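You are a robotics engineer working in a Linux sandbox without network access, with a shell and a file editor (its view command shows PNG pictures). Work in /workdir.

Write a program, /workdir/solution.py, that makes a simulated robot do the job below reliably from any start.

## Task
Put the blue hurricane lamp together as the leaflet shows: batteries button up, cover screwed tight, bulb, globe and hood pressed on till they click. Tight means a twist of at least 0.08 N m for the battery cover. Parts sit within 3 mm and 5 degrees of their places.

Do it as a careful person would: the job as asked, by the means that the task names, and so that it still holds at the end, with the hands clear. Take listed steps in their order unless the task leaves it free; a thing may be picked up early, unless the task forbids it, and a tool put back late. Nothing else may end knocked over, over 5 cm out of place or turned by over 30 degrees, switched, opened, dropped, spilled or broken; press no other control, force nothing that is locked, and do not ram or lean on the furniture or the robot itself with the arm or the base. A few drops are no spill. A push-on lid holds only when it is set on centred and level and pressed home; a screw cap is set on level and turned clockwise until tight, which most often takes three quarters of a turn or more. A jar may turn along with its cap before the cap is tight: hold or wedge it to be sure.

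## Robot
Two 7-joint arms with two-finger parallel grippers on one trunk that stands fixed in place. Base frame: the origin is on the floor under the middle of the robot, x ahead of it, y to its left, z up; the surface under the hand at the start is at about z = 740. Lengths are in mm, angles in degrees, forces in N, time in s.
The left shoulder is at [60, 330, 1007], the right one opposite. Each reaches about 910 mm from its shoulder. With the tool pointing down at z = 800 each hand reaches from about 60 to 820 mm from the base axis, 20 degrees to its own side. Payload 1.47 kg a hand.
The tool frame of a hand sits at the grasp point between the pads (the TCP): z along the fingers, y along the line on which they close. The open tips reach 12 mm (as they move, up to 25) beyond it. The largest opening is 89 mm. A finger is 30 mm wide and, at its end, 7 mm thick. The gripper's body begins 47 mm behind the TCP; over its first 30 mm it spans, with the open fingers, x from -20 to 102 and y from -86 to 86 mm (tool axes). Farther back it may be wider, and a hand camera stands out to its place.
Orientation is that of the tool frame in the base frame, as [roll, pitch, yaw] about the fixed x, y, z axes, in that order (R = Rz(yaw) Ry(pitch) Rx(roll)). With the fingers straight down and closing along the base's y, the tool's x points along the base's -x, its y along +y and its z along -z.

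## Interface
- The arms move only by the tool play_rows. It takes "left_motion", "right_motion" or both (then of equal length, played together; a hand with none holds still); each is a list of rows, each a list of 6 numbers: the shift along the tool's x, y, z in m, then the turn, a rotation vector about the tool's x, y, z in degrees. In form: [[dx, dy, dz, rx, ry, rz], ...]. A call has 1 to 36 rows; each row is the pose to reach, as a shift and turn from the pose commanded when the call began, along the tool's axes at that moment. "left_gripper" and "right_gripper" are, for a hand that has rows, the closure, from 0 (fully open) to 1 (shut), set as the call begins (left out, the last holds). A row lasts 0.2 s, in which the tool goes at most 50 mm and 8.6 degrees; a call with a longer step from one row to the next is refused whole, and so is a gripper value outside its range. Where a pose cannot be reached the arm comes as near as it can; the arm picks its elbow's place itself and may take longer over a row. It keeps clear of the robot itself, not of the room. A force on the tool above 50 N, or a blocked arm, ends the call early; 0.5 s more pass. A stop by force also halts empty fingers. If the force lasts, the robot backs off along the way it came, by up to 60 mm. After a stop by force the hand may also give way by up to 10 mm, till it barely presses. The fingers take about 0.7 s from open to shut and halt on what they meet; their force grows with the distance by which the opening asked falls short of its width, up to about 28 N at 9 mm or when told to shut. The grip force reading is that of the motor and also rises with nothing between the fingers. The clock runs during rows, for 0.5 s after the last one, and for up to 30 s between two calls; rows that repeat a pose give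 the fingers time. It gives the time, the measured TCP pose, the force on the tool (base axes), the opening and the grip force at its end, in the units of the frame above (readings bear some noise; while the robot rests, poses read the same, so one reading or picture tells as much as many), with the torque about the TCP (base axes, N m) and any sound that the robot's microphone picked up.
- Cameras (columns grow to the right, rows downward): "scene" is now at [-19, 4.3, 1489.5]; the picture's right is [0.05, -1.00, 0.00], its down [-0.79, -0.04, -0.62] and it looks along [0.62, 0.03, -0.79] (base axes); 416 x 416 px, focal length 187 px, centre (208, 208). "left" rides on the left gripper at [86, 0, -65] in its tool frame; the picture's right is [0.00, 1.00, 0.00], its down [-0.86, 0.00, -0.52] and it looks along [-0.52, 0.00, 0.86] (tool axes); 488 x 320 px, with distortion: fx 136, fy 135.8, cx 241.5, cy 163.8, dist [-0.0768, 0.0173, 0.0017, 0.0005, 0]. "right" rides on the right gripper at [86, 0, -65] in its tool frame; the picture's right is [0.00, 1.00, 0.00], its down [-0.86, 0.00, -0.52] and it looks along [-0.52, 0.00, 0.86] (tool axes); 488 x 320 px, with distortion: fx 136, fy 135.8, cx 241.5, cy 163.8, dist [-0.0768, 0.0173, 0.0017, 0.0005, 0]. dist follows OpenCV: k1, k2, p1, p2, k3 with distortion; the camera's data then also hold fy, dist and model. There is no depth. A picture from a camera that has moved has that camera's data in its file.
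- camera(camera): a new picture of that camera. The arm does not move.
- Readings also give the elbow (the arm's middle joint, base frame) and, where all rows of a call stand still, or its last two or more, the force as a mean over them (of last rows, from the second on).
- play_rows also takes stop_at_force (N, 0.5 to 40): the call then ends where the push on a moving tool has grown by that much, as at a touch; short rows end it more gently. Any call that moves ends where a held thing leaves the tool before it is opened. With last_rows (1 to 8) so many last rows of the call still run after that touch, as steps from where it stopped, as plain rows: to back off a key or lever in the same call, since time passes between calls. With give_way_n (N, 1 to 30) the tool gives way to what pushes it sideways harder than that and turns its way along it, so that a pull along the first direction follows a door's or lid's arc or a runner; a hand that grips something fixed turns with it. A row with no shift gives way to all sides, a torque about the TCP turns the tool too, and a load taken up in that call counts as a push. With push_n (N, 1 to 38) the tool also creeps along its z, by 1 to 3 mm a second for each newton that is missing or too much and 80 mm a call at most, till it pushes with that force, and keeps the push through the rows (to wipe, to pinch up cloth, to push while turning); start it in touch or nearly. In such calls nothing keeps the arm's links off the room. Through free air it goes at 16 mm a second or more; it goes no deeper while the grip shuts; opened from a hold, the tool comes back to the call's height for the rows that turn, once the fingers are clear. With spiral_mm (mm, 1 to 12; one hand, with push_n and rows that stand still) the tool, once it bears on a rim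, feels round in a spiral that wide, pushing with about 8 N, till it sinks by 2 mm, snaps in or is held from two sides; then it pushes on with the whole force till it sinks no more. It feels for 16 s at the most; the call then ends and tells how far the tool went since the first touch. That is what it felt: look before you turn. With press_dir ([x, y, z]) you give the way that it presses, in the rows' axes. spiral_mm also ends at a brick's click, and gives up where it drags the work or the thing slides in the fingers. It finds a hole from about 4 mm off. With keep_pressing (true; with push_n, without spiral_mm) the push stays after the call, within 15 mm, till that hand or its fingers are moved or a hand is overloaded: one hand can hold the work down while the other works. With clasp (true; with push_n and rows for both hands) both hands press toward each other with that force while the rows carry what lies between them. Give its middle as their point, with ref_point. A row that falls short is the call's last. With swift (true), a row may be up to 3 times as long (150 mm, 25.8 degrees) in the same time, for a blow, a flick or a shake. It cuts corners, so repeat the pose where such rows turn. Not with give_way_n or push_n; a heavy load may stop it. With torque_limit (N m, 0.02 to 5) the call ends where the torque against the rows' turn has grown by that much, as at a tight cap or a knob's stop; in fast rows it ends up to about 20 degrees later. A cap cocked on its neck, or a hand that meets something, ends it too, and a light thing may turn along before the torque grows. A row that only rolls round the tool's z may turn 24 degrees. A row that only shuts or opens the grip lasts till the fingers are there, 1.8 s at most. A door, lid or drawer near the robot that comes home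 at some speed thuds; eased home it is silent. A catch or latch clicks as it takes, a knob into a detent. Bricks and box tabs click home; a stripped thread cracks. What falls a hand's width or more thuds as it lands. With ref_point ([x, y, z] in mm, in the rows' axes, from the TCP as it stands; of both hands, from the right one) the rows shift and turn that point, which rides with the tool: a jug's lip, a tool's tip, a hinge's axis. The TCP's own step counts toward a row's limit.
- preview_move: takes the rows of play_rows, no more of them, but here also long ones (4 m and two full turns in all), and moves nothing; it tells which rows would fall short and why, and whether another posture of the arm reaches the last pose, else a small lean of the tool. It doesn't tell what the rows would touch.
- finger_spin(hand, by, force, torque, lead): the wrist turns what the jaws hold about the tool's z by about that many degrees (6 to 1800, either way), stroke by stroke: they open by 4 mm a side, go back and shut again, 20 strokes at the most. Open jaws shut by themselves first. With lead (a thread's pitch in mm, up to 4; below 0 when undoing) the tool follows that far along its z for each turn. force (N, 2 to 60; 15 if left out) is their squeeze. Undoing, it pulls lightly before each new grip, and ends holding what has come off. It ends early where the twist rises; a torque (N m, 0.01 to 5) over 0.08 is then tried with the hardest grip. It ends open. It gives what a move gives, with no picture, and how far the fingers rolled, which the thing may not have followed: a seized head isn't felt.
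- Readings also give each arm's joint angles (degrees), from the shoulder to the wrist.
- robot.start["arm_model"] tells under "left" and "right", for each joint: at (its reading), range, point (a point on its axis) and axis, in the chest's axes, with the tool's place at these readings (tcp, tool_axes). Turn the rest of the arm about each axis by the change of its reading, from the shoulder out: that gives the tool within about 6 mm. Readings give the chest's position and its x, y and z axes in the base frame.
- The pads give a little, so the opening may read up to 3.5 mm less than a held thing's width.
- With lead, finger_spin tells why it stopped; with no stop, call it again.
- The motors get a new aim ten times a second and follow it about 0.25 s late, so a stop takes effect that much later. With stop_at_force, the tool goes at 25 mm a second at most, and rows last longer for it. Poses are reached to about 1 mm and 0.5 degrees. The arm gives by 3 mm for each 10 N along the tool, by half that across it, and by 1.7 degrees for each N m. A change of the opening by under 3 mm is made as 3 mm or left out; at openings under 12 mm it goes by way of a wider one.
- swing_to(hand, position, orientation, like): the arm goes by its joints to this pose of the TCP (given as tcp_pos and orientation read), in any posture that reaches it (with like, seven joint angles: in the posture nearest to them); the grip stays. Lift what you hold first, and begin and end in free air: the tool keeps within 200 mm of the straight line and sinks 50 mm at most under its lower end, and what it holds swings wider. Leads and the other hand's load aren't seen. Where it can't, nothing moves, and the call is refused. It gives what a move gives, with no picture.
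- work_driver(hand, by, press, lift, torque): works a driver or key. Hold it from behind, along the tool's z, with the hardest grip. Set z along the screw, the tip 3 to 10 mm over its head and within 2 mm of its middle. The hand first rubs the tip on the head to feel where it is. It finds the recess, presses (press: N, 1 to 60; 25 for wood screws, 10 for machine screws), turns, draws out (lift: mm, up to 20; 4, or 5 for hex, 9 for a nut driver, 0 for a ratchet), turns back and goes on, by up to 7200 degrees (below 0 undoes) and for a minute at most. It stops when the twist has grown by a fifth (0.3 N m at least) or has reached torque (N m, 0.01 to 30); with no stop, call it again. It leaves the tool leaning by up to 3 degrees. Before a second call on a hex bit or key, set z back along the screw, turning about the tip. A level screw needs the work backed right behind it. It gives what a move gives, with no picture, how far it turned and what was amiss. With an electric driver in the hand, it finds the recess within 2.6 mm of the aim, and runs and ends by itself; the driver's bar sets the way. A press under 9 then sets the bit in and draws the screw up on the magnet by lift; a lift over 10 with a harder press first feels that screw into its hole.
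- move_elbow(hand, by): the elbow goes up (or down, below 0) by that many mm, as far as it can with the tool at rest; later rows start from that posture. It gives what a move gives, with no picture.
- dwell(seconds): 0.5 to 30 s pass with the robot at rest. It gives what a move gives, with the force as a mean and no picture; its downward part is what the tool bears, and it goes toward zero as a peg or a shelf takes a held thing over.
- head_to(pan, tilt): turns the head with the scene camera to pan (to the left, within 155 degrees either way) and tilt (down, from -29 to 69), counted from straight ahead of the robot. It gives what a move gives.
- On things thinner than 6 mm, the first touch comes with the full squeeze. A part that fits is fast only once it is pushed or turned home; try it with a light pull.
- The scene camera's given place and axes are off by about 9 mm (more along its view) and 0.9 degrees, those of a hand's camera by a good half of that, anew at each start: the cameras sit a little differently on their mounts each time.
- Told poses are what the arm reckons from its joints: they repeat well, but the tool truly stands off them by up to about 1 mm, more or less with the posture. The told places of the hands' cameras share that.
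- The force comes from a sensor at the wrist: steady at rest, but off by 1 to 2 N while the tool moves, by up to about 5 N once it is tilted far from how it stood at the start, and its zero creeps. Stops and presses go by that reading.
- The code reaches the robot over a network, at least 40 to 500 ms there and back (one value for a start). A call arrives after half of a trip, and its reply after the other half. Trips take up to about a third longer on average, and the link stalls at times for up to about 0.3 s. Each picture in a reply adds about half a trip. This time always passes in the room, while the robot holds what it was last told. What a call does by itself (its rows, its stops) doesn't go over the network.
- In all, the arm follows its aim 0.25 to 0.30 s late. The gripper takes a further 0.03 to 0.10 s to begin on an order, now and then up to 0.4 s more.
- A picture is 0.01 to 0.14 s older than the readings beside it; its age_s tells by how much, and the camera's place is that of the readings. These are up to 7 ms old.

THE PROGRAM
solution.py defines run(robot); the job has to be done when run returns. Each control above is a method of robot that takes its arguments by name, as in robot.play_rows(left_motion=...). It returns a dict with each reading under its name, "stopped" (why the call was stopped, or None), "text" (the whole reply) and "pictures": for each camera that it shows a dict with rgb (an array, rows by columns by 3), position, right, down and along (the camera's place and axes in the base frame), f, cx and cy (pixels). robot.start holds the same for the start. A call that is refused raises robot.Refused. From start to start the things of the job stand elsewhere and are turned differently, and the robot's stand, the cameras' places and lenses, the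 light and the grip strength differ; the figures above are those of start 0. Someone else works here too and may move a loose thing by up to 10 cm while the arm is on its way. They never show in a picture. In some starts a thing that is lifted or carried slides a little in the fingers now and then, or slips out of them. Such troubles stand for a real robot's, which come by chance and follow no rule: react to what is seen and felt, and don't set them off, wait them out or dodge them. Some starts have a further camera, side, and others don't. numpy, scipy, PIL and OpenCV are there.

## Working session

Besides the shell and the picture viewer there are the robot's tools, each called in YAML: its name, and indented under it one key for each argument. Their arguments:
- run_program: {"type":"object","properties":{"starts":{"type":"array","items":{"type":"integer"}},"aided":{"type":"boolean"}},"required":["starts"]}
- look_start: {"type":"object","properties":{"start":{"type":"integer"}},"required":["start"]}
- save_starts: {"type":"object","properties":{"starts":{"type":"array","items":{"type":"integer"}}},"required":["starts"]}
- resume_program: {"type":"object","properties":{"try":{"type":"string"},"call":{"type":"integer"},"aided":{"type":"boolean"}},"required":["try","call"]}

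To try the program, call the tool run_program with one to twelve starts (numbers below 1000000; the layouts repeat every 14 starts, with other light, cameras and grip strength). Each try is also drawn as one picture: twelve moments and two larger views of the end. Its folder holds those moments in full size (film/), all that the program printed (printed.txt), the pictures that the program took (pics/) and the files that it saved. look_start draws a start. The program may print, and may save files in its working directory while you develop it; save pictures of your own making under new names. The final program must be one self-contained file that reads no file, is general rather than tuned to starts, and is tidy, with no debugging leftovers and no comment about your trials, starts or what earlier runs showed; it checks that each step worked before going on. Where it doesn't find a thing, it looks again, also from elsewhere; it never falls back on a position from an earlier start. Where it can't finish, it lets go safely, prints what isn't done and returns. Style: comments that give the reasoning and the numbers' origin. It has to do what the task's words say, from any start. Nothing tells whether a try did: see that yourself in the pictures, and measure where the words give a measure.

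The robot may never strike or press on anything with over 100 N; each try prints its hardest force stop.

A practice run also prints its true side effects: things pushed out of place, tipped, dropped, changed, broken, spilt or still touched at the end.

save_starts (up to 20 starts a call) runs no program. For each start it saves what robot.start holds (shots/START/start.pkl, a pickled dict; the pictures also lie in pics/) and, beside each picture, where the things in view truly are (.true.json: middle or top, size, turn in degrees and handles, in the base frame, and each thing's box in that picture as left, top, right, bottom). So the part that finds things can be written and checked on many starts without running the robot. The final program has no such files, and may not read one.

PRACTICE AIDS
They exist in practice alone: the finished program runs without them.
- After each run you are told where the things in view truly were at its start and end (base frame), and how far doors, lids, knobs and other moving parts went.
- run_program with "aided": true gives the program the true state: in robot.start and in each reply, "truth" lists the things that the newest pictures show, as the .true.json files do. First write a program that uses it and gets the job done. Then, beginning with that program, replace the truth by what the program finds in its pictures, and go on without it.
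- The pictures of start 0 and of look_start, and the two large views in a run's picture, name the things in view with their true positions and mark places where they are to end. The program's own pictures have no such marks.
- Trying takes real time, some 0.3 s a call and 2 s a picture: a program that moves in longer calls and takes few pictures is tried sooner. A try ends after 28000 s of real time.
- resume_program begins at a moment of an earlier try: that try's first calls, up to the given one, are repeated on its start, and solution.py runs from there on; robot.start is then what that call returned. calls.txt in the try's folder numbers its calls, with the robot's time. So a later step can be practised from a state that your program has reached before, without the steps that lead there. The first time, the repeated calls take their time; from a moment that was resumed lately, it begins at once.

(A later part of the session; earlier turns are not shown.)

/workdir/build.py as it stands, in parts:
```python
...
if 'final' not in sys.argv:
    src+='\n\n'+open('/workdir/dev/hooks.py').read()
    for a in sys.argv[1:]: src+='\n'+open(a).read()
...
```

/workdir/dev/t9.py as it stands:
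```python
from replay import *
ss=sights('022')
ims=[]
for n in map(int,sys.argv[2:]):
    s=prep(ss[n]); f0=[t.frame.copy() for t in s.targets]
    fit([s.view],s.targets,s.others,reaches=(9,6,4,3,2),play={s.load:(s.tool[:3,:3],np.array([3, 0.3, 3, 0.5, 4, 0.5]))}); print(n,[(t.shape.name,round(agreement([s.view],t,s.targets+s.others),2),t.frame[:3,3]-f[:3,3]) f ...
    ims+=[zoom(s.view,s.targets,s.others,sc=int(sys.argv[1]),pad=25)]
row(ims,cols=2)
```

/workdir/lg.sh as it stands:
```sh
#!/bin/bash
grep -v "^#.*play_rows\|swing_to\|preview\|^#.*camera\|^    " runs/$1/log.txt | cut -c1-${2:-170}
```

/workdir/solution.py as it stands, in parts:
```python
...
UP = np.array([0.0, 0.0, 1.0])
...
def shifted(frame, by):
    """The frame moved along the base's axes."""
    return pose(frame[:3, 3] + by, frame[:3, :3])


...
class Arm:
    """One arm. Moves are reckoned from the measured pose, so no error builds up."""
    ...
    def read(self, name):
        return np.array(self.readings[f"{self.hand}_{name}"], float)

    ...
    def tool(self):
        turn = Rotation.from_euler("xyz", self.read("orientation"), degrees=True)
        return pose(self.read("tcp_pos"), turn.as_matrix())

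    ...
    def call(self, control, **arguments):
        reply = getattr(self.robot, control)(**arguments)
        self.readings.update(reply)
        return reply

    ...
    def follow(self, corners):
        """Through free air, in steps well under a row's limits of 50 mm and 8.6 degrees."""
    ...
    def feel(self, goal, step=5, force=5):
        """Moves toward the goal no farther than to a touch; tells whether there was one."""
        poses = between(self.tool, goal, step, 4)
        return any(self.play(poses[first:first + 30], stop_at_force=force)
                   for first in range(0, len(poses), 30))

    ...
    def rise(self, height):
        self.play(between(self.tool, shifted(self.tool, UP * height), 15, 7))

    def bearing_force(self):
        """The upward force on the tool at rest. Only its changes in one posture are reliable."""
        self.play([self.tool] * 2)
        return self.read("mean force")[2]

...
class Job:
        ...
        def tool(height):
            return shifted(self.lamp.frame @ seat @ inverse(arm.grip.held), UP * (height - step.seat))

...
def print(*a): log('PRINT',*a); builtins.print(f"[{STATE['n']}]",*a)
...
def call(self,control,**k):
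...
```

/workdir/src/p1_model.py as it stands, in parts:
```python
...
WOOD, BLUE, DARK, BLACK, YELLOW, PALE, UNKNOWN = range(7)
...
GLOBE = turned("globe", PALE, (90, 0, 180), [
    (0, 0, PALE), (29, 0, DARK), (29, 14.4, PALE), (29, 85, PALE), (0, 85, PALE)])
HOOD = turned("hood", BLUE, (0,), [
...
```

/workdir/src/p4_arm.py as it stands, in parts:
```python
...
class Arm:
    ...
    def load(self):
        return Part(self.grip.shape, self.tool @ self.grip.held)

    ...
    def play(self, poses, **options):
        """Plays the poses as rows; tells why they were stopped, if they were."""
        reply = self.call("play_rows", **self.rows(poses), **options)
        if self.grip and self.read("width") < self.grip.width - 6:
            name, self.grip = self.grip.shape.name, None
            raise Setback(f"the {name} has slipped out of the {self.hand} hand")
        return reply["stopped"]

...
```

View /workdir/view/a.png

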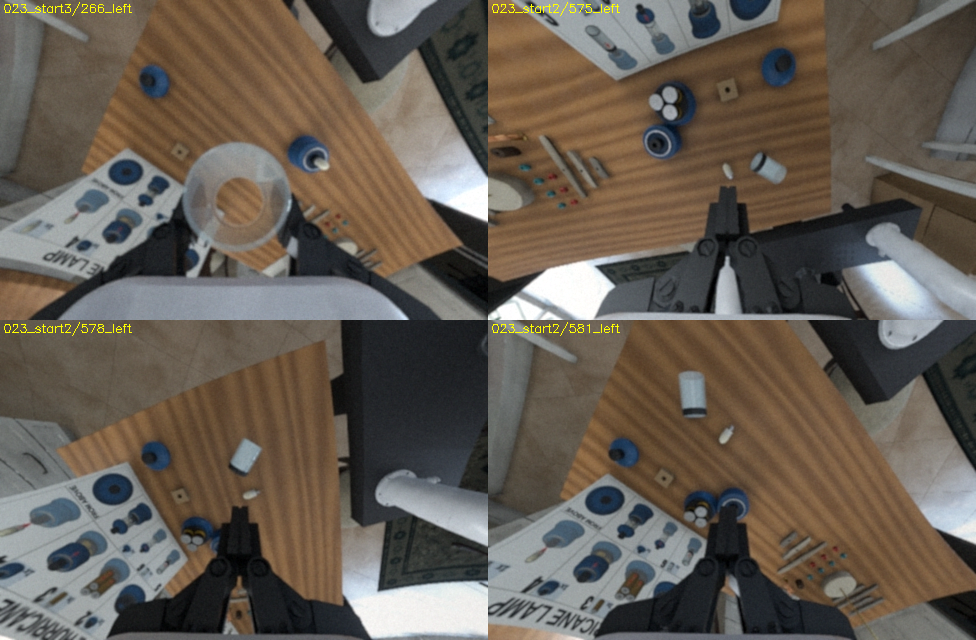

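View /workdir/runs/023_start3/fit_213.jpg

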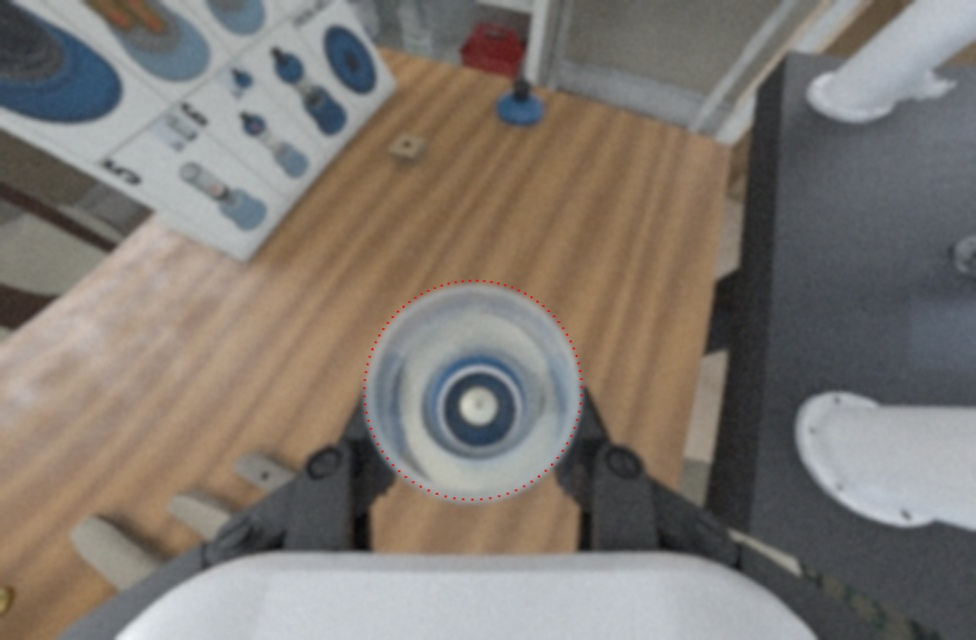

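```bash
cd /workdir && grep "^#[45][0-9] " runs/023_start2/log.txt | cut -c1-260 | sed -n 6,20p; ./lg.sh 023_start3 | grep FASTEN; cat > dev/x_head.py <<'EOF'
np.set_printoptions(precision=2,suppress=True,linewidth=220)
def show(a,tag=''):
    print(tag,a.tool[:3,3],'F',a.read('contact_force'),'mF',a.readings.get(a.hand+'_mean force'),'M',a.read('moment').tolist(),'w',a.read('width'))
def tr(r,*names):
    for t in r.get('truth',[]):
        if any(n in t['name'] for n in names): print('   ',t['name'],t['centre'],t['yaw'],t['tilt'])
EOF
cat > xb.sh <<'EOF'
#!/bin/bash
cat src/p[1-5]*.py dev/x_head.py $1 > solution.py
EOF
chmod +x xb.sh
cat > dev/x1.py <<'EOF'
def run(robot):
    a=Arm(robot,'left'); show(a,'start'); print(list(robot.start))
    a.rise(4); top=a.tool
    for d in [(0,0),(2,0),(-3,0),(0,3),(0,-3),(-1,1),(4,4)]:
        a.follow([shifted(top,[d[0],d[1],0])]); a.bearing_force(); show(a,f'{d} free'); m0=a.read('moment'); f0=a.read('mean force')
        t=a.feel(shifted(a.tool,-8*UP),step=1,force=4); show(a,f' touch {t}')
        a.bearing_force(); show(a,' rest')
        if t and a.read('mean force')[2]-f0[2]<3:
            a.rise(-2); a.bearing_force(); show(a,' more')
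        f=a.read('mean force')-f0; m=a.read('moment')-m0
        print('   contact at',1000*np.array([-m[1]-0.05*f[0],m[0]-0.05*f[1]])/max(f[2],.1),f,m.tolist())
        r=a.call('camera',camera='left'); tr(r,'base','yellow')
        a.rise(top[2,3]-a.tool[2,3])
    print(a.readings['text'])
EOF
./xb.sh dev/x1.py
```

```text
#46 86.1 l camera [] at [709.3 264.1 857.9] F [ 0.3  0.3 -0.8] w 32.8 j [ -4  43  14  74 -10  64  23] el 1186 
#47 87.4 l play_rows [2] at [709.3 263.9 853.6] F [ 0.  -0.3 -0.9] w 32.8 j [ -4  44  14  74 -11  64  24] el 1184 
#48 88.5 l play_rows [2] at [709.2 263.9 853.4] F [ 0.1 -0.2 -1. ] w 32.8 j [ -4  44  14  74 -11  64  24] el 1184 
#49 90.6 l play_rows [23, 4] at [709.4 263.7 842.8] F [ 0.   0.1 -1.2] w 32.8 j [ -3  44  14  74 -11  63  24] el 1181 ["stopped in row 8 (left hand): the force on the tool changed by as much as was asked; the commanded pose now lies on the row's line, as far a
#50 105.3 l play_rows [2, 10, 5] at [703.9 274.2 812. ] F [ 0.6 -3.6  5.6] w 32.8 j [ -4  45  13  79 -10  57  24] el 1180 ['the left tool went since the first touch: [-5.1, 10.7, -0.2]']
#51 106.3 l play_rows [2, 6] at [704.  274.1 811.9] F [-0.7 -2.5  9.8] w 32.8 j [ -4  45  13  79 -11  57  24] el 1179 
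#52 107.3 l play_rows [2] at [704.  274.1 811.9] F [-0.7 -2.5  9.7] w 32.8 j [ -4  45  13  79 -11  57  24] el 1179 
#53 108.2 l play_rows [1] at [703.4 274.3 811.8] F [ 2.1 -2.3  1.6] w 32.8 j [ -4  44  13  80 -10  57  24] el 1180 
#54 109.9 l play_rows [1, 0.45945945945945943] at [703.4 274.3 811.8] F [0.1 0.  0.2] w 48.0 j [ -4  44  13  80 -10  57  24] el 1180 
#55 114.9 l play_rows [22] at [ 380.9  481.6 1090.9] F [0.2 0.4 0.2] w 48.0 j [ -32  -24    5  119    2   84 -117] el 1296 
#56 116.0 l swing_to [] at [ 379.7  480.3 1090. ] F [ 0.8 -0.2  0.3] w 48.0 j [ -21  -24   -3  120   -2   84 -114] el 1296 
#58 117.0 l play_rows [1, 0.45945945945945943] at [ 379.8  480.3 1090.1] F [ 0.5 -0.1  0.1] w 48.0 j [ -21  -24   -3  120   -2   84 -114] el 1296 
#59 122.8 l play_rows [26] at [712.4 422.7 842.6] F [0.6 0.3 0.4] w 48.0 j [-6 45 -2 73  2 63 36] el 1178 
FASTEN battery gap 0.1 -> 0.1 True
FASTEN battery gap -0.0 -> -0.0 True
FASTEN battery gap 0.1 -> 0.1 True
FASTEN cover gap 5.9 -> -1.5 True
FASTEN bulb gap 1.1 -> -1.0 True
```

resume_program:
  try: "023_start2"
  call: 49
  aided: true

```text
start 2: the program ran to its end; ended at 150 s after 57 calls; force stops 0; side effects: lamp cell is still touched; picture: runs/024_start2/film.png
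truly, at the start (base frame, mm): lamp base middle [732.0, 268.0, 760.0], turned -138.0 degrees; yellow battery middle [558.0, 273.0, 770.0], turned 153.0 degrees; yellow battery middle [707.0, 416.0, 770.0], turned -104.0 degrees; yellow battery middle [415.0, 274.0, 770.0], turned 11.0 degrees; battery cover middle [629.0, 103.0, 773.0], turned 10.0 degrees; lamp bulb middle [516.0, 201.0, 751.0], turned -100.0 degrees; lamp globe middle [501.0, 86.0, 769.0], turned -48.0 degrees; lamp hood middle [747.0, 4.0, 763.0], turned -174.0 degrees; bulb holder middle [730.0, 140.0, 748.0], turned -90.0 degrees; driftwood stick middle [640.0, 605.0, 747.0], turned 1.0 degrees; driftwood stick middle [650.0, 665.0, 747.0], turned -2.0 degrees
truly, at the end (base frame, mm): lamp base middle [733.0, 268.0, 760.0], turned -138.0 degrees; yellow battery middle [716.0, 268.0, 811.0], turned 166.0 degrees; yellow battery middle [707.0, 416.0, 770.0], turned -104.0 degrees; yellow battery middle [415.0, 274.0, 770.0], turned 11.0 degrees; battery cover middle [629.0, 103.0, 773.0], turned 10.0 degrees; lamp bulb middle [516.0, 201.0, 751.0], turned -100.0 degrees; lamp globe middle [501.0, 86.0, 769.0], turned -48.0 degrees; lamp hood middle [747.0, 4.0, 763.0], turned -174.0 degrees; bulb holder middle [730.0, 140.0, 748.0], turned -90.0 degrees; leaflet middle [939.0, 200.0, 873.0], turned -90.0 degrees; driftwood stick middle [640.0, 605.0, 747.0], turned 1.0 degrees; driftwood stick middle [650.0, 665.0, 747.0], turned -2.0 degrees
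44.5] F [0.5 2.  0.6] mF [0.0, 1.47, 0.22] M [0.05, 0.08, 0.02] w 32.8
 more [708.9 261.8 844.3] F [-0.8  1.7  3. ] mF [-0.8, 1.89, 3.05] M [0.08, 0.11, 0.0] w 32.8
   contact at [-0.79  8.71] [-1.13  1.63  4.42] [0.12, 0.06, 0.0]
    lamp base [733.0, 268.0, 760.0] -138.0 0
    yellow battery [712.0, 262.0, 810.0] 166.0 0
    yellow battery [707.0, 416.0, 770.0] -104.0 0
    yellow battery [415.0, 274.0, 770.0] 11.0 0
(-1, 1) free [709.  266.7 848.2] F [ 0.4 -0.2 -0.8] mF [0.37, -0.03, -0.93] M [0.03, 0.07, 0.0] w 32.8
 touch True [709.5 266.8 845.1] F [ 0.7 -0.1  0.6] mF [0.37, -0.03, -0.93] M [0.03, 0.04, -0.01] w 32.8
 rest [709.5 266.7 845.1] F [0.5 0.1 0.7] mF [0.52, 0.08, 0.62] M [0.01, 0.05, 0.0] w 32.8
 more [709.4 266.7 845.1] F [-0.4  0.   3.6] mF [-0.41, -0.01, 3.59] M [0.04, 0.05, 0.01] w 32.8
   contact at [13.05  1.99] [-0.78  0.02  4.52] [0.010000000000000002, -0.020000000000000004, 0.01]
    lamp base [733.0, 268.0, 760.0] -138.0 0
    yellow battery [712.0, 267.0, 811.0] 166.0 0
    yellow battery [707.0, 416.0, 770.0] -104.0 0
    yellow battery [415.0, 274.0, 770.0] 11.0 0
(4, 4) free [713.3 267.9 848.6] F [ 0.   0.2 -1.1] mF [0.14, 0.14, -1.1] M [-0.03, 0.01, -0.01] w 32.8
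 touch True [714.  268.  845.3] F [0.5 0.  0.2] mF [0.14, 0.14, -1.1] M [0.01, -0.05, -0.01] w 32.8
 rest [713.9 268.  845.3] F [0.7 0.1 0.4] mF [0.53, 0.04, 0.25] M [0.0, 0.0, 0.0] w 32.8
 more [714.  268.  845.3] F [-1.3  0.3  3.3] mF [-1.3, 0.18, 3.39] M [0.02, 0.04, 0.0] w 32.8
   contact at [ 9.35 10.69] [-1.44  0.04  4.49] [0.05, 0.03, 0.01]
    lamp base [733.0, 268.0, 760.0] -138.0 0
    yellow battery [717.0, 268.0, 811.0] 166.0 0
    yellow battery [707.0, 416.0, 770.0] -104.0 0
    yellow battery [415.0, 274.0, 770.0] 11.0 0
clock: 149.7
left_tcp_pos: [713.7, 268.0, 845.4]
left_orientation: [-179.8, 0.3, 12.5]
left_contact_force: [0.2, 0.0, -1.2]
left_moment: [0.01, 0.02, 0.0]
left_width: 32.8
left_grip_force: 27.3
left_joint angles: [-3.1, 45.0, 13.0, 72.8, -10.4, 63.7, 23.4]
left_elbow: [303.9, 331.9, 1178.0]
right_tcp_pos: [380.1, -329.7, 1089.7]
right_orientation: [-180.0, 0.1, 90.1]
right_contact_force: [0.0, -0.3, 0.0]
right_moment: [0.05, 0.0, 0.0]
right_width: 88.8
right_grip_force: 0.1
right_joint angles: [0.9, -30.5, -0.6, 124.9, -0.4, 85.6, -89.6]
right_elbow: [-42.9, -332.0, 1286.0]
left joints allow a turn about the tool's z of: [220.0, -170.0]
chest position: [-0.0, 0.2, 1007.1]
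chest axes: [[1.0, 0.0, 0.0], [0.0, 1.0, 0.0], [0.0, 0.0, 1.0]]
```

```bash
cd /workdir && grep -v "yellow battery \[\(707\|415\)" runs/024_start2/printed.txt | cut -c1-400 | head -38
```

```text
start [709.1 263.7 843. ] F [ 0.   0.1 -1.2] mF None M [-0.03, 0.04, 0.0] w 32.8
['stopped', 'text', 'clock', 'left_tcp_pos', 'left_orientation', 'left_contact_force', 'left_moment', 'left_width', 'left_grip_force', 'left_joint angles', 'left_elbow', 'right_tcp_pos', 'right_orientation', 'right_contact_force', 'right_moment', 'right_width', 'right_grip_force', 'right_joint angles', 'right_elbow', "left joints allow a turn about the tool's z of", 'chest position', 'chest axes',
(0, 0) free [709.1 263.9 848. ] F [ 0.2  0.1 -1.2] mF [0.24, 0.14, -1.2] M [-0.02, 0.04, -0.01] w 32.8
 touch True [709.1 264.  842.7] F [ 0.3 -0.1 -1.2] mF [0.24, 0.14, -1.2] M [0.02, 0.05, -0.01] w 32.8
 rest [709.4 263.9 843.7] F [ 0.   0.1 -1.1] mF [0.01, 0.03, -1.09] M [-0.02, 0.02, 0.0] w 32.8
 more [709.2 263.7 841.9] F [ 0.3  0.1 -1. ] mF [0.46, 0.13, -0.93] M [-0.02, 0.07, 0.0] w 32.8
   contact at [-151.85    1.85] [ 0.22 -0.01  0.27] [0.0, 0.030000000000000006, 0.01]
    lamp base [732.0, 268.0, 760.0] -138.0 0
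    yellow battery [712.0, 264.0, 807.0] 166.0 0
(2, 0) free [711.3 264.  848.8] F [ 0.3  0.2 -1.5] mF [0.34, 0.22, -1.28] M [-0.03, 0.06, 0.0] w 32.8
 touch True [711.8 264.  845.2] F [0.9 0.3 0.2] mF [0.34, 0.22, -1.28] M [-0.05, 0.03, -0.01] w 32.8
 rest [711.8 264.  845.2] F [0.7 0.2 0.2] mF [0.8, 0.17, 0.31] M [-0.02, -0.01, -0.01] w 32.8
 more [711.6 264.  845.2] F [-0.5  0.   3.5] mF [-0.41, 0.13, 3.52] M [0.03, 0.04, 0.0] w 32.8
   contact at [11.98 13.44] [-0.75 -0.09  4.8 ] [0.06, -0.019999999999999997, 0.0]
    lamp base [732.0, 268.0, 760.0] -138.0 0
    yellow battery [714.0, 264.0, 811.0] 166.0 0
(-3, 0) free [706.  263.4 848.4] F [ 0.5  0.2 -1.1] mF [0.45, 0.14, -1.19] M [-0.04, 0.09, 0.0] w 32.8
 touch True [706.1 263.1 845.2] F [0.4 0.  0.4] mF [0.45, 0.14, -1.19] M [0.0, 0.07, 0.0] w 32.8
 rest [706.1 263.1 845.2] F [0.4 0.  0.5] mF [0.46, 0.07, 0.52] M [0.01, 0.04, 0.0] w 32.8
 more [706.3 263.1 845.1] F [-0.5  0.5  3.7] mF [-0.61, 0.3, 3.71] M [-0.03, 0.18, 0.0] w 32.8
   contact at [-7.55  0.41] [-1.06  0.16  4.9 ] [0.010000000000000002, 0.09, 0.0]
    lamp base [732.0, 268.0, 760.0] -138.0 0
    yellow battery [709.0, 263.0, 810.0] 166.0 0
(0, 3) free [709.2 266.8 848.6] F [ 0.4  0.2 -1. ] mF [0.34, 0.11, -1.02] M [-0.03, 0.07, 0.0] w 32.8
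 touch True [709.3 266.7 845.1] F [ 0.8 -0.3  0.9] mF [0.34, 0.11, -1.02] M [0.01, 0.08, -0.01] w 32.8
 rest [709.4 266.7 845.1] F [0.2 0.  0.4] mF [0.35, 0.03, 0.62] M [-0.01, 0.07, 0.0] w 32.8
 more [709.3 266.7 845.1] F [-0.1  0.1  2.8] mF [-0.06, 0.05, 2.69] M [-0.01, 0.05, 0.01] w 32.8
   contact at [10.78  6.2 ] [-0.4  -0.06  3.71] [0.019999999999999997, -0.020000000000000004, 0.01]
    lamp base [733.0, 268.0, 760.0] -138.0 0
    yellow battery [712.0, 267.0, 810.0] 166.0 0
(0, -3) free [708.6 261.5 848.7] F [ 0.2  0.3 -1.3] mF [0.33, 0.26, -1.37] M [-0.04, 0.05, 0.0] w 32.8
 touch True [708.8 262.4 843.9] F [0.3 1.  0.4] mF [0.33, 0.26, -1.37] M [0.0, 0.07, 0.01] w 32.8
 rest [708.9 261.5 844.5] F [0.5 2.  0.6] mF [0.0, 1.47, 0.22] M [0.05, 0.08, 0.02] w 32.8
 more [708.9 261.8 844.3] F [-0.8  1.7  3. ] mF [-0.8, 1.89, 3.05] M [0.08, 0.11, 0.0] w 32.8
   contact at [-0.79  8.71] [-1.13  1.63  4.42] [0.12, 0.06, 0.0]
    lamp base [733.0, 268.0, 760.0] -138.0 0
    yellow battery [712.0, 262.0, 810.0] 166.0 0
(-1, 1) free [709.  266.7 848.2] F [ 0.4 -0.2 -0.8] mF [0.37, -0.03, -0.93] M [0.03, 0.07, 0.0] w 32.8
```

```bash
cd /workdir; cat > dev/x1.py <<'EOF'
def run(robot):
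    a=Arm(robot,'left')
    a.rise(4); top=a.tool
    for d,mode in [((0,0),'push'),((0,-2.5),'push'),((0,-2.5),'give'),((-2.5,0),'give'),((1.5,0),'give'),((3,0),'spiral'),((0,3),'spiral')]:
        a.follow([shifted(top,[d[0],d[1],0])]); a.bearing_force(); show(a,f'{d} {mode} free')
        t=a.feel(shifted(a.tool,-8*UP),step=2,force=4); show(a,f' touch {t}')
        o=dict(push=dict(push_n=6),give=dict(push_n=6,give_way_n=1),spiral=dict(push_n=8,spiral_mm=4))[mode]
        c=a.readings['clock']; s=a.play([a.tool]*2,**o); show(a,f' after {a.readings["clock"]-c:.1f}s {s}')
        r=a.call('camera',camera='left'); print('   ',[(t['centre'],t['yaw']) for t in r['truth'] if t['name']=='lamp base'])
        a.rise(top[2,3]-a.tool[2,3]+3)
EOF
./xb.sh dev/x1.py; grep "^#\(38[5-9]\|39[0-9]\|41[5-9]\|42[0-9]\) " runs/022*/log.txt | cut -c1-100
```

```text
#385 874.8 l camera [] at [535.5  72.5 952.3] F [-1.3  0.8 -0.4] w 55.9 j [-27  32  46  98  28  72  
#386 876.7 l play_rows [2] at [537.2  73.8 951.9] F [-1.   0.8 -0.9] w 55.9 j [-28  34  46  97  30  
#387 880.1 l play_rows [13, 5] at [537.3  72.5 890.7] F [-1.1  0.6 -0.8] w 55.9 j [-26  40  45  99  
#388 880.1 l camera [] at [537.3  72.5 890.7] F [-1.1  0.6 -0.8] w 55.9 j [-26  40  45  99  28  68  
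#389 882.1 l play_rows [2] at [535.9  71.5 885.5] F [-1.   0.6 -0.8] w 55.9 j [-25  38  44 100  26  
#390 883.3 l play_rows [2] at [536.   71.4 885.7] F [-1.1  0.6 -0.7] w 55.9 j [-25  38  44 100  26  
#391 885.4 l play_rows [10, 4] at [536.1  71.9 878. ] F [-1.   0.7  0.3] w 55.9 j [-25  39  44 100  
#392 891.6 l play_rows [2, 24, 5] at [536.   70.  870.8] F [-0.9  0.8  1.4] w 55.9 j [-24  40  43 10
#393 892.9 l play_rows [2] at [536.   70.  870.8] F [-1.4  0.7  0.4] w 55.9 j [-24  40  43 100  26  
#394 893.9 l play_rows [1] at [536.   70.  870.8] F [-1.5  0.6  0.2] w 55.9 j [-24  40  43 100  26  
#395 895.1 l play_rows [2] at [536.   70.  870.8] F [-1.6  0.6  0.2] w 55.9 j [-24  40  43 100  26  
#396 896.2 l play_rows [1] at [535.1  70.2 871.4] F [-1.5  0.7 -9.7] w 55.9 j [-24  39  43 100  26  
#397 897.4 l play_rows [2] at [535.7  69.8 873.1] F [ -1.3   0.8 -10. ] w 55.9 j [-24  39  43 100  2
#398 898.5 l play_rows [1] at [536.7  69.7 871.2] F [-0.2  1.2 -6.1] w 55.9 j [-23  40  42 100  26  
#399 899.8 l play_rows [2] at [536.6  69.7 871.2] F [ 1.2  0.9 -4.3] w 55.9 j [-23  40  42 100  26  
#415 929.6 r camera [] at [ 529.1   62.4 1010.6] F [-1.1 -0.2 -0.6] w 33.6 j [ 18  10  22 108  -2  3
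#416 931.4 r play_rows [2] at [ 530.7   59.3 1010.3] F [-0.6 -0.3 -0.6] w 33.6 j [ 17   9  22 109   
#417 934.4 r play_rows [11, 5] at [529.6  60.3 958.6] F [-0.7 -0.2 -0.2] w 33.6 j [ 18  12  22 114  
#418 934.4 r camera [] at [529.6  60.3 958.6] F [-0.7 -0.2 -0.2] w 33.6 j [ 18  12  22 114  -1  28  
#419 936.2 r play_rows [2] at [531.3  58.7 954.5] F [-0.8 -0.2 -0.6] w 33.6 j [ 17  13  22 114   0  
#420 937.4 r play_rows [2] at [531.3  58.8 954.5] F [-0.7 -0.1 -0.6] w 33.6 j [ 17  13  22 114   0  
#421 939.2 r play_rows [10, 4] at [531.8  59.1 951.3] F [-0.7 -0.5  0.3] w 33.6 j [ 17  13  22 114  
#422 943.7 r play_rows [2, 24, 5] at [530.9  58.3 943.2] F [-1.3 -2.   0.7] w 33.6 j [ 17  13  22 11
#423 944.9 r play_rows [2] at [530.9  58.4 943.3] F [-1.8 -2.7  0.5] w 33.6 j [ 18  13  22 116  -1  
#424 946.0 r play_rows [1] at [531.1  58.7 943.4] F [-2.2 -2.9 -0.1] w 33.6 j [ 18  14  22 116  -1  
#425 947.2 r play_rows [2] at [531.1  58.7 943.4] F [-2.2 -2.8  0.1] w 33.6 j [ 18  14  22 116  -1  
#426 948.4 r play_rows [1] at [531.3  59.5 943.6] F [-1.  -1.3 -8. ] w 33.6 j [ 18  14  22 116  -1  
#427 949.5 r play_rows [2] at [532.2  60.  944.8] F [-0.5 -0.5 -9.8] w 33.6 j [ 18  14  22 116  -1  
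#428 950.7 r play_rows [1] at [532.5  59.5 943. ] F [-1.8 -1.5 -5.2] w 33.6 j [ 18  14  22 116  -1  
#429 951.9 r play_rows [2] at [532.4  59.4 943. ] F [-0.4 -0.8 -4.1] w 33.6 j [ 18  14  22 116  -1  
```

resume_program:
  try: "023_start2"
  call: 49
  aided: true

```text
start 2: the program ran to its end; ended at 148 s after 43 calls; force stops 0; side effects: lamp cell is still touched; picture: runs/025_start2/film.png
truly, at the start (base frame, mm): lamp base middle [732.0, 268.0, 760.0], turned -138.0 degrees; yellow battery middle [558.0, 273.0, 770.0], turned 153.0 degrees; yellow battery middle [707.0, 416.0, 770.0], turned -104.0 degrees; yellow battery middle [415.0, 274.0, 770.0], turned 11.0 degrees; battery cover middle [629.0, 103.0, 773.0], turned 10.0 degrees; lamp bulb middle [516.0, 201.0, 751.0], turned -100.0 degrees; lamp globe middle [501.0, 86.0, 769.0], turned -48.0 degrees; lamp hood middle [747.0, 4.0, 763.0], turned -174.0 degrees; bulb holder middle [730.0, 140.0, 748.0], turned -90.0 degrees; driftwood stick middle [640.0, 605.0, 747.0], turned 1.0 degrees; driftwood stick middle [650.0, 665.0, 747.0], turned -2.0 degrees
truly, at the end (base frame, mm): lamp base middle [731.0, 269.0, 760.0], turned -139.0 degrees; yellow battery middle [716.0, 275.0, 811.0], turned 166.0 degrees; yellow battery middle [707.0, 416.0, 770.0], turned -104.0 degrees; yellow battery middle [415.0, 274.0, 770.0], turned 11.0 degrees; battery cover middle [629.0, 103.0, 773.0], turned 10.0 degrees; lamp bulb middle [516.0, 201.0, 751.0], turned -100.0 degrees; lamp globe middle [501.0, 86.0, 769.0], turned -48.0 degrees; lamp hood middle [747.0, 4.0, 763.0], turned -174.0 degrees; bulb holder middle [730.0, 140.0, 748.0], turned -90.0 degrees; leaflet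 middle [939.0, 200.0, 873.0], turned -90.0 degrees; driftwood stick middle [640.0, 605.0, 747.0], turned 1.0 degrees; driftwood stick middle [650.0, 665.0, 747.0], turned -2.0 degrees
ouch True [709.1 264.  842.7] F [-0.1  0.2 -1.3] mF [0.24, 0.14, -1.2] M [-0.03, 0.05, 0.0] w 32.8
 after 1.0s None [709.2 263.8 838.1] F [ 0.4  0.  -1.1] mF [-0.05, -0.04, -1.1] M [0.01, 0.06, 0.0] w 32.8
    [([732.0, 268.0, 760.0], -138.0)]
(0, -2.5) push free [709.  261.8 848.2] F [ 0.2  0.1 -1.1] mF [0.15, 0.21, -1.04] M [-0.02, 0.04, 0.0] w 32.8
 touch True [709.3 261.4 844.9] F [0.4 0.1 0. ] mF [0.15, 0.21, -1.04] M [-0.03, 0.03, -0.01] w 32.8
 after 1.2s None [709.1 261.5 844.8] F [-0.2  0.3  4.4] mF [-0.32, 0.31, 2.47] M [-0.07, 0.06, -0.01] w 32.8
    [([732.0, 268.0, 760.0], -138.0)]
(0, -2.5) give free [709.6 261.5 849.4] F [ 0.   0.1 -1.2] mF [0.13, 0.19, -1.21] M [-0.01, 0.01, -0.01] w 32.8
 touch True [709.5 261.5 844.9] F [0.5 0.3 0.1] mF [0.13, 0.19, -1.21] M [-0.07, 0.03, -0.01] w 32.8
 after 1.1s None [709.3 261.5 844.9] F [-0.1  0.9  4.1] mF [-0.46, 0.38, 2.37] M [0.0, -0.02, -0.01] w 32.8
    [([733.0, 268.0, 760.0], -138.0)]
(-2.5, 0) give free [706.5 263.3 848.5] F [ 0.4  0.1 -1.2] mF [0.38, 0.16, -1.26] M [-0.01, 0.07, -0.01] w 32.8
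 touch True [706.8 263.7 842.7] F [ 0.7  0.4 -1.4] mF [0.38, 0.16, -1.26] M [-0.05, -0.05, -0.01] w 32.8
 after 1.1s None [706.9 263.7 838.1] F [ 1.3 -0.1 -1.3] mF [1.43, 0.07, -0.96] M [-0.02, 0.0, 0.0] w 32.8
    [([732.0, 268.0, 760.0], -138.0)]
(1.5, 0) give free [710.3 264.  848.8] F [ 0.5  0.2 -1. ] mF [0.47, 0.26, -1.08] M [-0.02, 0.1, 0.0] w 32.8
 touch True [711.1 263.8 845.1] F [0.4 0.4 0.5] mF [0.47, 0.26, -1.08] M [-0.04, 0.02, 0.0] w 32.8
 after 1.1s None [710.7 263.9 845. ] F [-0.8  0.6  3.2] mF [0.01, 0.4, 2.19] M [-0.06, 0.11, 0.0] w 32.8
    [([732.0, 268.0, 760.0], -138.0)]
(3, 0) spiral free [712.  264.6 848.8] F [ 0.4  0.  -1.1] mF [0.39, -0.07, -1.01] M [0.0, 0.07, -0.01] w 32.8
 touch True [712.5 264.4 845.1] F [0.6 0.4 0.4] mF [0.39, -0.07, -1.01] M [-0.05, 0.03, 0.0] w 32.8
 after 8.7s stopped in row 2 (left hand): it sank and bears again, or is held from two sides; the commanded pose is now the measured one [707.8 265.4 812.2] F [0.2 0.2 0.6] mF [-0.14, 0.07, 4.66] M [-0.01, 0.05, 0.0] w 32.8
    [([731.0, 269.0, 760.0], -139.0)]
(0, 3) spiral free [710.  267.  848.8] F [ 0.3  0.3 -0.9] mF [0.28, 0.27, -0.96] M [-0.04, 0.06, 0.0] w 32.8
 touch True [709.9 267.  845. ] F [ 0.7 -0.1  0.1] mF [0.28, 0.27, -0.96] M [0.04, 0.03, 0.0] w 32.8
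 after 8.2s None [715.1 276.8 844.8] F [-2.3  1.7  7.5] mF [-0.36, -0.09, 6.67] M [0.08, 0.07, 0.01] w 32.8
    [([731.0, 269.0, 760.0], -139.0)]
```

```bash
cd /workdir && cut -c1-250 runs/025_start2/printed.txt
```

```text
(0, 0) push free [709.1 263.9 848. ] F [ 0.2  0.1 -1.2] mF [0.24, 0.14, -1.2] M [-0.02, 0.04, -0.01] w 32.8
 touch True [709.1 264.  842.7] F [-0.1  0.2 -1.3] mF [0.24, 0.14, -1.2] M [-0.03, 0.05, 0.0] w 32.8
 after 1.0s None [709.2 263.8 838.1] F [ 0.4  0.  -1.1] mF [-0.05, -0.04, -1.1] M [0.01, 0.06, 0.0] w 32.8
    [([732.0, 268.0, 760.0], -138.0)]
(0, -2.5) push free [709.  261.8 848.2] F [ 0.2  0.1 -1.1] mF [0.15, 0.21, -1.04] M [-0.02, 0.04, 0.0] w 32.8
 touch True [709.3 261.4 844.9] F [0.4 0.1 0. ] mF [0.15, 0.21, -1.04] M [-0.03, 0.03, -0.01] w 32.8
 after 1.2s None [709.1 261.5 844.8] F [-0.2  0.3  4.4] mF [-0.32, 0.31, 2.47] M [-0.07, 0.06, -0.01] w 32.8
    [([732.0, 268.0, 760.0], -138.0)]
(0, -2.5) give free [709.6 261.5 849.4] F [ 0.   0.1 -1.2] mF [0.13, 0.19, -1.21] M [-0.01, 0.01, -0.01] w 32.8
 touch True [709.5 261.5 844.9] F [0.5 0.3 0.1] mF [0.13, 0.19, -1.21] M [-0.07, 0.03, -0.01] w 32.8
 after 1.1s None [709.3 261.5 844.9] F [-0.1  0.9  4.1] mF [-0.46, 0.38, 2.37] M [0.0, -0.02, -0.01] w 32.8
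    [([733.0, 268.0, 760.0], -138.0)]
(-2.5, 0) give free [706.5 263.3 848.5] F [ 0.4  0.1 -1.2] mF [0.38, 0.16, -1.26] M [-0.01, 0.07, -0.01] w 32.8
 touch True [706.8 263.7 842.7] F [ 0.7  0.4 -1.4] mF [0.38, 0.16, -1.26] M [-0.05, -0.05, -0.01] w 32.8
 after 1.1s None [706.9 263.7 838.1] F [ 1.3 -0.1 -1.3] mF [1.43, 0.07, -0.96] M [-0.02, 0.0, 0.0] w 32.8
    [([732.0, 268.0, 760.0], -138.0)]
(1.5, 0) give free [710.3 264.  848.8] F [ 0.5  0.2 -1. ] mF [0.47, 0.26, -1.08] M [-0.02, 0.1, 0.0] w 32.8
 touch True [711.1 263.8 845.1] F [0.4 0.4 0.5] mF [0.47, 0.26, -1.08] M [-0.04, 0.02, 0.0] w 32.8
 after 1.1s None [710.7 263.9 845. ] F [-0.8  0.6  3.2] mF [0.01, 0.4, 2.19] M [-0.06, 0.11, 0.0] w 32.8
    [([732.0, 268.0, 760.0], -138.0)]
(3, 0) spiral free [712.  264.6 848.8] F [ 0.4  0.  -1.1] mF [0.39, -0.07, -1.01] M [0.0, 0.07, -0.01] w 32.8
 touch True [712.5 264.4 845.1] F [0.6 0.4 0.4] mF [0.39, -0.07, -1.01] M [-0.05, 0.03, 0.0] w 32.8
 after 8.7s stopped in row 2 (left hand): it sank and bears again, or is held from two sides; the commanded pose is now the measured one [707.8 265.4 812.2] F [0.2 0.2 0.6] mF [-0.14, 0.07, 4.66] M [-0.01, 0.05, 0.0] w 32.8
    [([731.0, 269.0, 760.0], -139.0)]
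(0, 3) spiral free [710.  267.  848.8] F [ 0.3  0.3 -0.9] mF [0.28, 0.27, -0.96] M [-0.04, 0.06, 0.0] w 32.8
 touch True [709.9 267.  845. ] F [ 0.7 -0.1  0.1] mF [0.28, 0.27, -0.96] M [0.04, 0.03, 0.0] w 32.8
 after 8.2s None [715.1 276.8 844.8] F [-2.3  1.7  7.5] mF [-0.36, -0.09, 6.67] M [0.08, 0.07, 0.01] w 32.8
    [([731.0, 269.0, 760.0], -139.0)]
```

```bash
cd /workdir && cat > dev/x2.py <<'EOF'
def tapmap(a,centre,ds):
    top=a.tool; top[:2,3]=centre
    for d in ds:
        a.follow([shifted(top,[d[0],d[1],0])]); f=a.bearing_force(); p0=a.tool[:3,3]; hs=[]
        for k in range(3):
            t=a.feel(shifted(top,[d[0],d[1],-22]),step=2,force=4); hs.append(round(float(a.tool[2,3]),1))
            if k and hs[-2]-hs[-1]<1: break
        a.bearing_force(); print(d,p0[:2]-centre,hs,a.tool[:2,3]-centre,a.read('mean force'),a.readings.get('heard'))
        a.rise(top[2,3]-a.tool[2,3])
DS=[(0,0),(1.5,0),(3,0),(-1.5,0),(-3,0),(0,1.5),(0,3),(0,-1.5),(0,-3)]
def run(robot):
    a=Arm(robot,'left')
    if a.read('width')<70 and a.tool[2,3]<1000: tapmap(a,np.array([536.,70]),DS)
    else: a=Arm(robot,'right'); tapmap(a,np.array([530.9,58.3]),DS)
    r=a.call('camera',camera=a.hand); tr(r,'base','hood','globe')
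EOF
./xb.sh dev/x2.py
```

```text
(no output)
```

resume_program:
  try: "022_start0"
  call: 390
  aided: true

```text
start 0: the program ran to its end; ended at 960 s after 55 calls; force stops 0; side effects: lamp globe is still touched; picture: runs/026_start0/film.png
truly, at the start (base frame, mm): lamp base middle [535.0, 66.0, 760.0], turned -145.0 degrees; yellow battery middle [353.0, 275.0, 770.0], turned -63.0 degrees; yellow battery middle [627.0, 339.0, 770.0], turned -43.0 degrees; yellow battery middle [489.0, 260.0, 770.0], turned 31.0 degrees; battery cover middle [468.0, -112.0, 773.0], turned -151.0 degrees; lamp bulb middle [423.0, 132.0, 751.0], turned -55.0 degrees; lamp globe middle [590.0, 216.0, 769.0], turned 7.0 degrees; lamp hood middle [671.0, -108.0, 763.0], turned 119.0 degrees; driftwood stick middle [590.0, 505.0, 747.0], turned 1.0 degrees; driftwood stick middle [600.0, 565.0, 747.0], turned -2.0 degrees
truly, at the end (base frame, mm): lamp base middle [532.0, 63.0, 760.0], turned -157.0 degrees; battery cover middle [532.0, 63.0, 803.0], turned -25.0 degrees; lamp bulb middle [532.0, 63.0, 850.0], turned 160.0 degrees; lamp globe middle [533.0, 60.0, 871.0], turned 77.0 degrees; lamp hood middle [671.0, -108.0, 763.0], turned 119.0 degrees; bulb holder middle [680.0, 40.0, 748.0], turned -90.0 degrees; leaflet middle [889.0, 100.0, 873.0], turned -90.0 degrees
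(0, 0) [-1.   0.4] [872.5, 872.5] [0.3 0.3] [-1.34  1.01  0.79] None
(1.5, 0) [ 1.9 -0.6] [877.9, 877.9] [ 1.6 -0.3] [-1.54  0.84  0.08] None
(3, 0) [3.3 0.6] [878.1, 878.1] [3.5 0.1] [-1.37  1.14  0.08] None
(-1.5, 0) [-1.5 -0.5] [877.9, 877.9] [-1.  -0.2] [-1.45  1.09  0.29] None
(-3, 0) [-2.4  0. ] [878.1, 878.0] [-3.5  0.2] [-0.99  0.96  0.13] None
(0, 1.5) [0.8 1.6] [877.9, 877.9] [0.6 1.2] [-0.88  1.11  0.12] None
(0, 3) [-0.4  3. ] [878.4, 878.3] [-0.2  2.8] [-1.04  1.17  0.07] None
(0, -1.5) [-0.1 -1.2] [877.7, 877.6] [ 0.6 -1.6] [-1.15  1.25 -0.08] None
(0, -3) [ 0.3 -3.7] [877.6, 877.5] [ 0.2 -2.5] [-1.34  1.4  -0.3 ] None
    lamp base [532.0, 63.0, 760.0] -157.0 0
    lamp globe [533.0, 60.0, 871.0] 77.0 1
    lamp hood [671.0, -108.0, 763.0] 119.0 0
```

resume_program:
  try: "022_start0"
  call: 420
  aided: true

```text
start 0: the program ran to its end; ended at 1015 s after 57 calls; force stops 0; side effects: lamp hood is still touched; picture: runs/027_start0/film.png
truly, at the start (base frame, mm): lamp base middle [535.0, 66.0, 760.0], turned -145.0 degrees; yellow battery middle [353.0, 275.0, 770.0], turned -63.0 degrees; yellow battery middle [627.0, 339.0, 770.0], turned -43.0 degrees; yellow battery middle [489.0, 260.0, 770.0], turned 31.0 degrees; battery cover middle [468.0, -112.0, 773.0], turned -151.0 degrees; lamp bulb middle [423.0, 132.0, 751.0], turned -55.0 degrees; lamp globe middle [590.0, 216.0, 769.0], turned 7.0 degrees; lamp hood middle [671.0, -108.0, 763.0], turned 119.0 degrees; driftwood stick middle [590.0, 505.0, 747.0], turned 1.0 degrees; driftwood stick middle [600.0, 565.0, 747.0], turned -2.0 degrees
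truly, at the end (base frame, mm): lamp base middle [533.0, 62.0, 760.0], turned -157.0 degrees; battery cover middle [533.0, 62.0, 803.0], turned -25.0 degrees; lamp bulb middle [533.0, 62.0, 850.0], turned 160.0 degrees; lamp globe middle [533.0, 62.0, 856.0], turned 77.0 degrees; lamp hood middle [533.0, 60.0, 925.0], turned 149.0 degrees; bulb holder middle [680.0, 40.0, 748.0], turned -90.0 degrees; leaflet middle [889.0, 100.0, 873.0], turned -90.0 degrees; driftwood stick middle [590.0, 505.0, 747.0], turned 1.0 degrees; driftwood stick middle [600.0, 565.0, 747.0], turned -2.0 degrees; driftwood stick middle [620.0, 625.0, 747.0], turned -2.0 degrees
(0, 0) [0.6 0.6] [951.7, 950.7, 945.0] [ 0.5 -0.1] [-0.65 -0.48  0.6 ] None
(1.5, 0) [ 1.5 -0.5] [950.8, 945.8, 945.0] [ 1.2 -0.2] [-0.66 -0.25  0.61] None
(3, 0) [3.2 0.1] [950.7, 950.6] [3.3 0.2] [-1.03 -0.38  0.36] None
(-1.5, 0) [-1.3 -0.2] [951.9, 951.6] [-1.2  0.4] [-0.31 -0.42  0.62] None
(-3, 0) [-3.5  0.4] [951.8, 951.9] [-2.8 -0.1] [-0.58 -0.43  0.74] None
(0, 1.5) [0.2 1.3] [951.5, 951.5] [0.4 1.4] [-0.96 -0.23  0.58] None
(0, 3) [-0.5  2.3] [951.7, 951.6] [0.  3.3] [-0.87 -0.17  0.77] None
(0, -1.5) [-0.4 -1.4] [951.4, 950.7] [ 0.3 -0.7] [-0.75  0.32 -0.13] None
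(0, -3) [ 0.1 -3. ] [950.8, 950.7] [ 0.  -2.7] [-0.97  0.03  0.32] None
    lamp base [533.0, 62.0, 760.0] -157.0 0
    lamp globe [533.0, 62.0, 856.0] 77.0 0
    lamp hood [533.0, 60.0, 925.0] 149.0 1
```

```bash
cd /workdir && cat > dev/ed.py <<'EOF'
def rep(p,a,b):
    p='/workdir/'+p; s=open(p).read(); assert s.count(a)==1,(p,s.count(a),a); open(p,'w').write(s.replace(a,b))
def cut(p,a,z,b):
    p='/workdir/'+p; s=open(p).read(); assert s.count(a)==1,(p,s.count(a),a); i=s.index(a); j=s.index(z,i) if z else len(s); open(p,'w').write(s[:i]+b+s[j:])
P1,P2,P3,P4,P5,P6,H='src/p1_model.py','src/p2_vision.py','src/p3_search.py','src/p4_arm.py','src/p5_plan.py','src/p6_job.py','dev/hooks.py'
EOF
cat > dev/t6b.py <<'EOF'
from data import *
import pickle
ref=pickle.load(open('ref2.pkl','rb')); print(type(ref), list(ref)[:3] if isinstance(ref,dict) else '')
EOF
cat dev/t6.py; cd dev; python3 - <<'EOF'
from ed import *
rep(P1,"""    (0, 0, PALE), (29, 0, DARK), (29, 14.4, PALE), (29, 85, PALE), (0, 85, PALE)])""",
"""    (26.5, 0, DARK), (29, 0, DARK), (29, 14.4, PALE), (29, 85, PALE), (26.5, 85, PALE),
    (26.5, 0, PALE)])""")
EOF
python3 t9.py 2 378 385; cp ../view/a.png ../view/b.png; sed -i "s/ss=sights('022')/import os; ss=sights(os.environ.get('R','022'))/" t9.py;  R=023_start3 python3 t9.py 2 204 209 213 ; cd ..; python3 mont.py view/c.png 2 1 view/b.png view/a.png
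```

```text
from data import *
import pickle
ref=pickle.load(open('/workdir/dev/ref2.pkl','rb')); NS={s.name:s for s in SH.values()}
KIT={BASE:1,COVER:1,HOOD:1,BATTERY:3,GLOBE:1,BULB:1}
ims=[]
for n in map(int,sys.argv[1:]):
    t0=time.time(); views,mounts=survey(n); views=[v for v in views if v.tool[2,3]>1000]
    R=[Part(NS[k],f) for k,f in ref[n][1]]
    def err(p):
        q=min([r for r in R if r.shape is p.shape],key=lambda r:np.linalg.norm(r.middle-p.middle))
        return f"{np.linalg.norm(q.middle-p.middle):.0f}/{np.degrees(np.arccos(np.clip(q.axis@p.axis,-1,1))):.0f}"
    parts=[]
    for s in (BASE,COVER,HOOD): parts+=[g for g in guesses(views,s,parts,slack=5) if apart(g,parts)][:1]
    print(n,'rough',[err(p) for p in parts],end=' ')
    fit(views,parts,reaches=(10,8,8,6,6,4,4,3),mounts=list(mounts.values()))
    for v in views: v.mask_hand()
    print(*[np.abs(mounts[h]-ref[n][0][h])[:3].max().round(1) for h in mounts],f'{time.time()-t0:.0f}s')
    parts=[]
    for s,c in KIT.items():
        tried=guesses(views,s,parts)[:c+3]
        for p in tried: fit(views,[p],parts,reaches=(4,3,2))
        print('     ',s.name,[(err(p),round(float(agreement(views,p,parts)),2)) for p in tried])
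        parts+=find(views,s,c,parts)
    fit(views,parts,reaches=(3,2,2),mounts=list(mounts.values()))
    print('   ',len(parts),[err(p) for p in parts],*[np.abs(mounts[h]-ref[n][0][h])[:3].max().round(1) for h in mounts],f'{time.time()-t0:.0f}s')
    rel,bare=chart(views,parts)
    f=cv2.applyColorMap(((rel-TABLE)*.85).astype(np.uint8),cv2.COLORMAP_TURBO); f[bare]=(90,90,90); ims.append(f[::-1,::-1])
sheet(ims,4,f'/workdir/view/m{sys.argv[1]}.png')
378 [('globe', np.float64(0.86), array([ 1.87, -1.28,  0.  ]))]
385 [('base', np.float64(0.85), array([1.74, 2.1 , 0.  ])), ('globe', np.float64(0.41), array([ 3.  ,  5.94, -2.34]))]
204 [('globe', np.float64(0.51), array([-1.53, -0.06, -0.  ]))]
209 [('globe', np.float64(0.49), array([-0.17, -1.34, -0.16]))]
213 [('base', np.float64(0.71), array([-0.1 ,  1.71, -0.  ])), ('globe', np.float64(0.62), array([-0.66,  1.06, -0.5 ]))]
```

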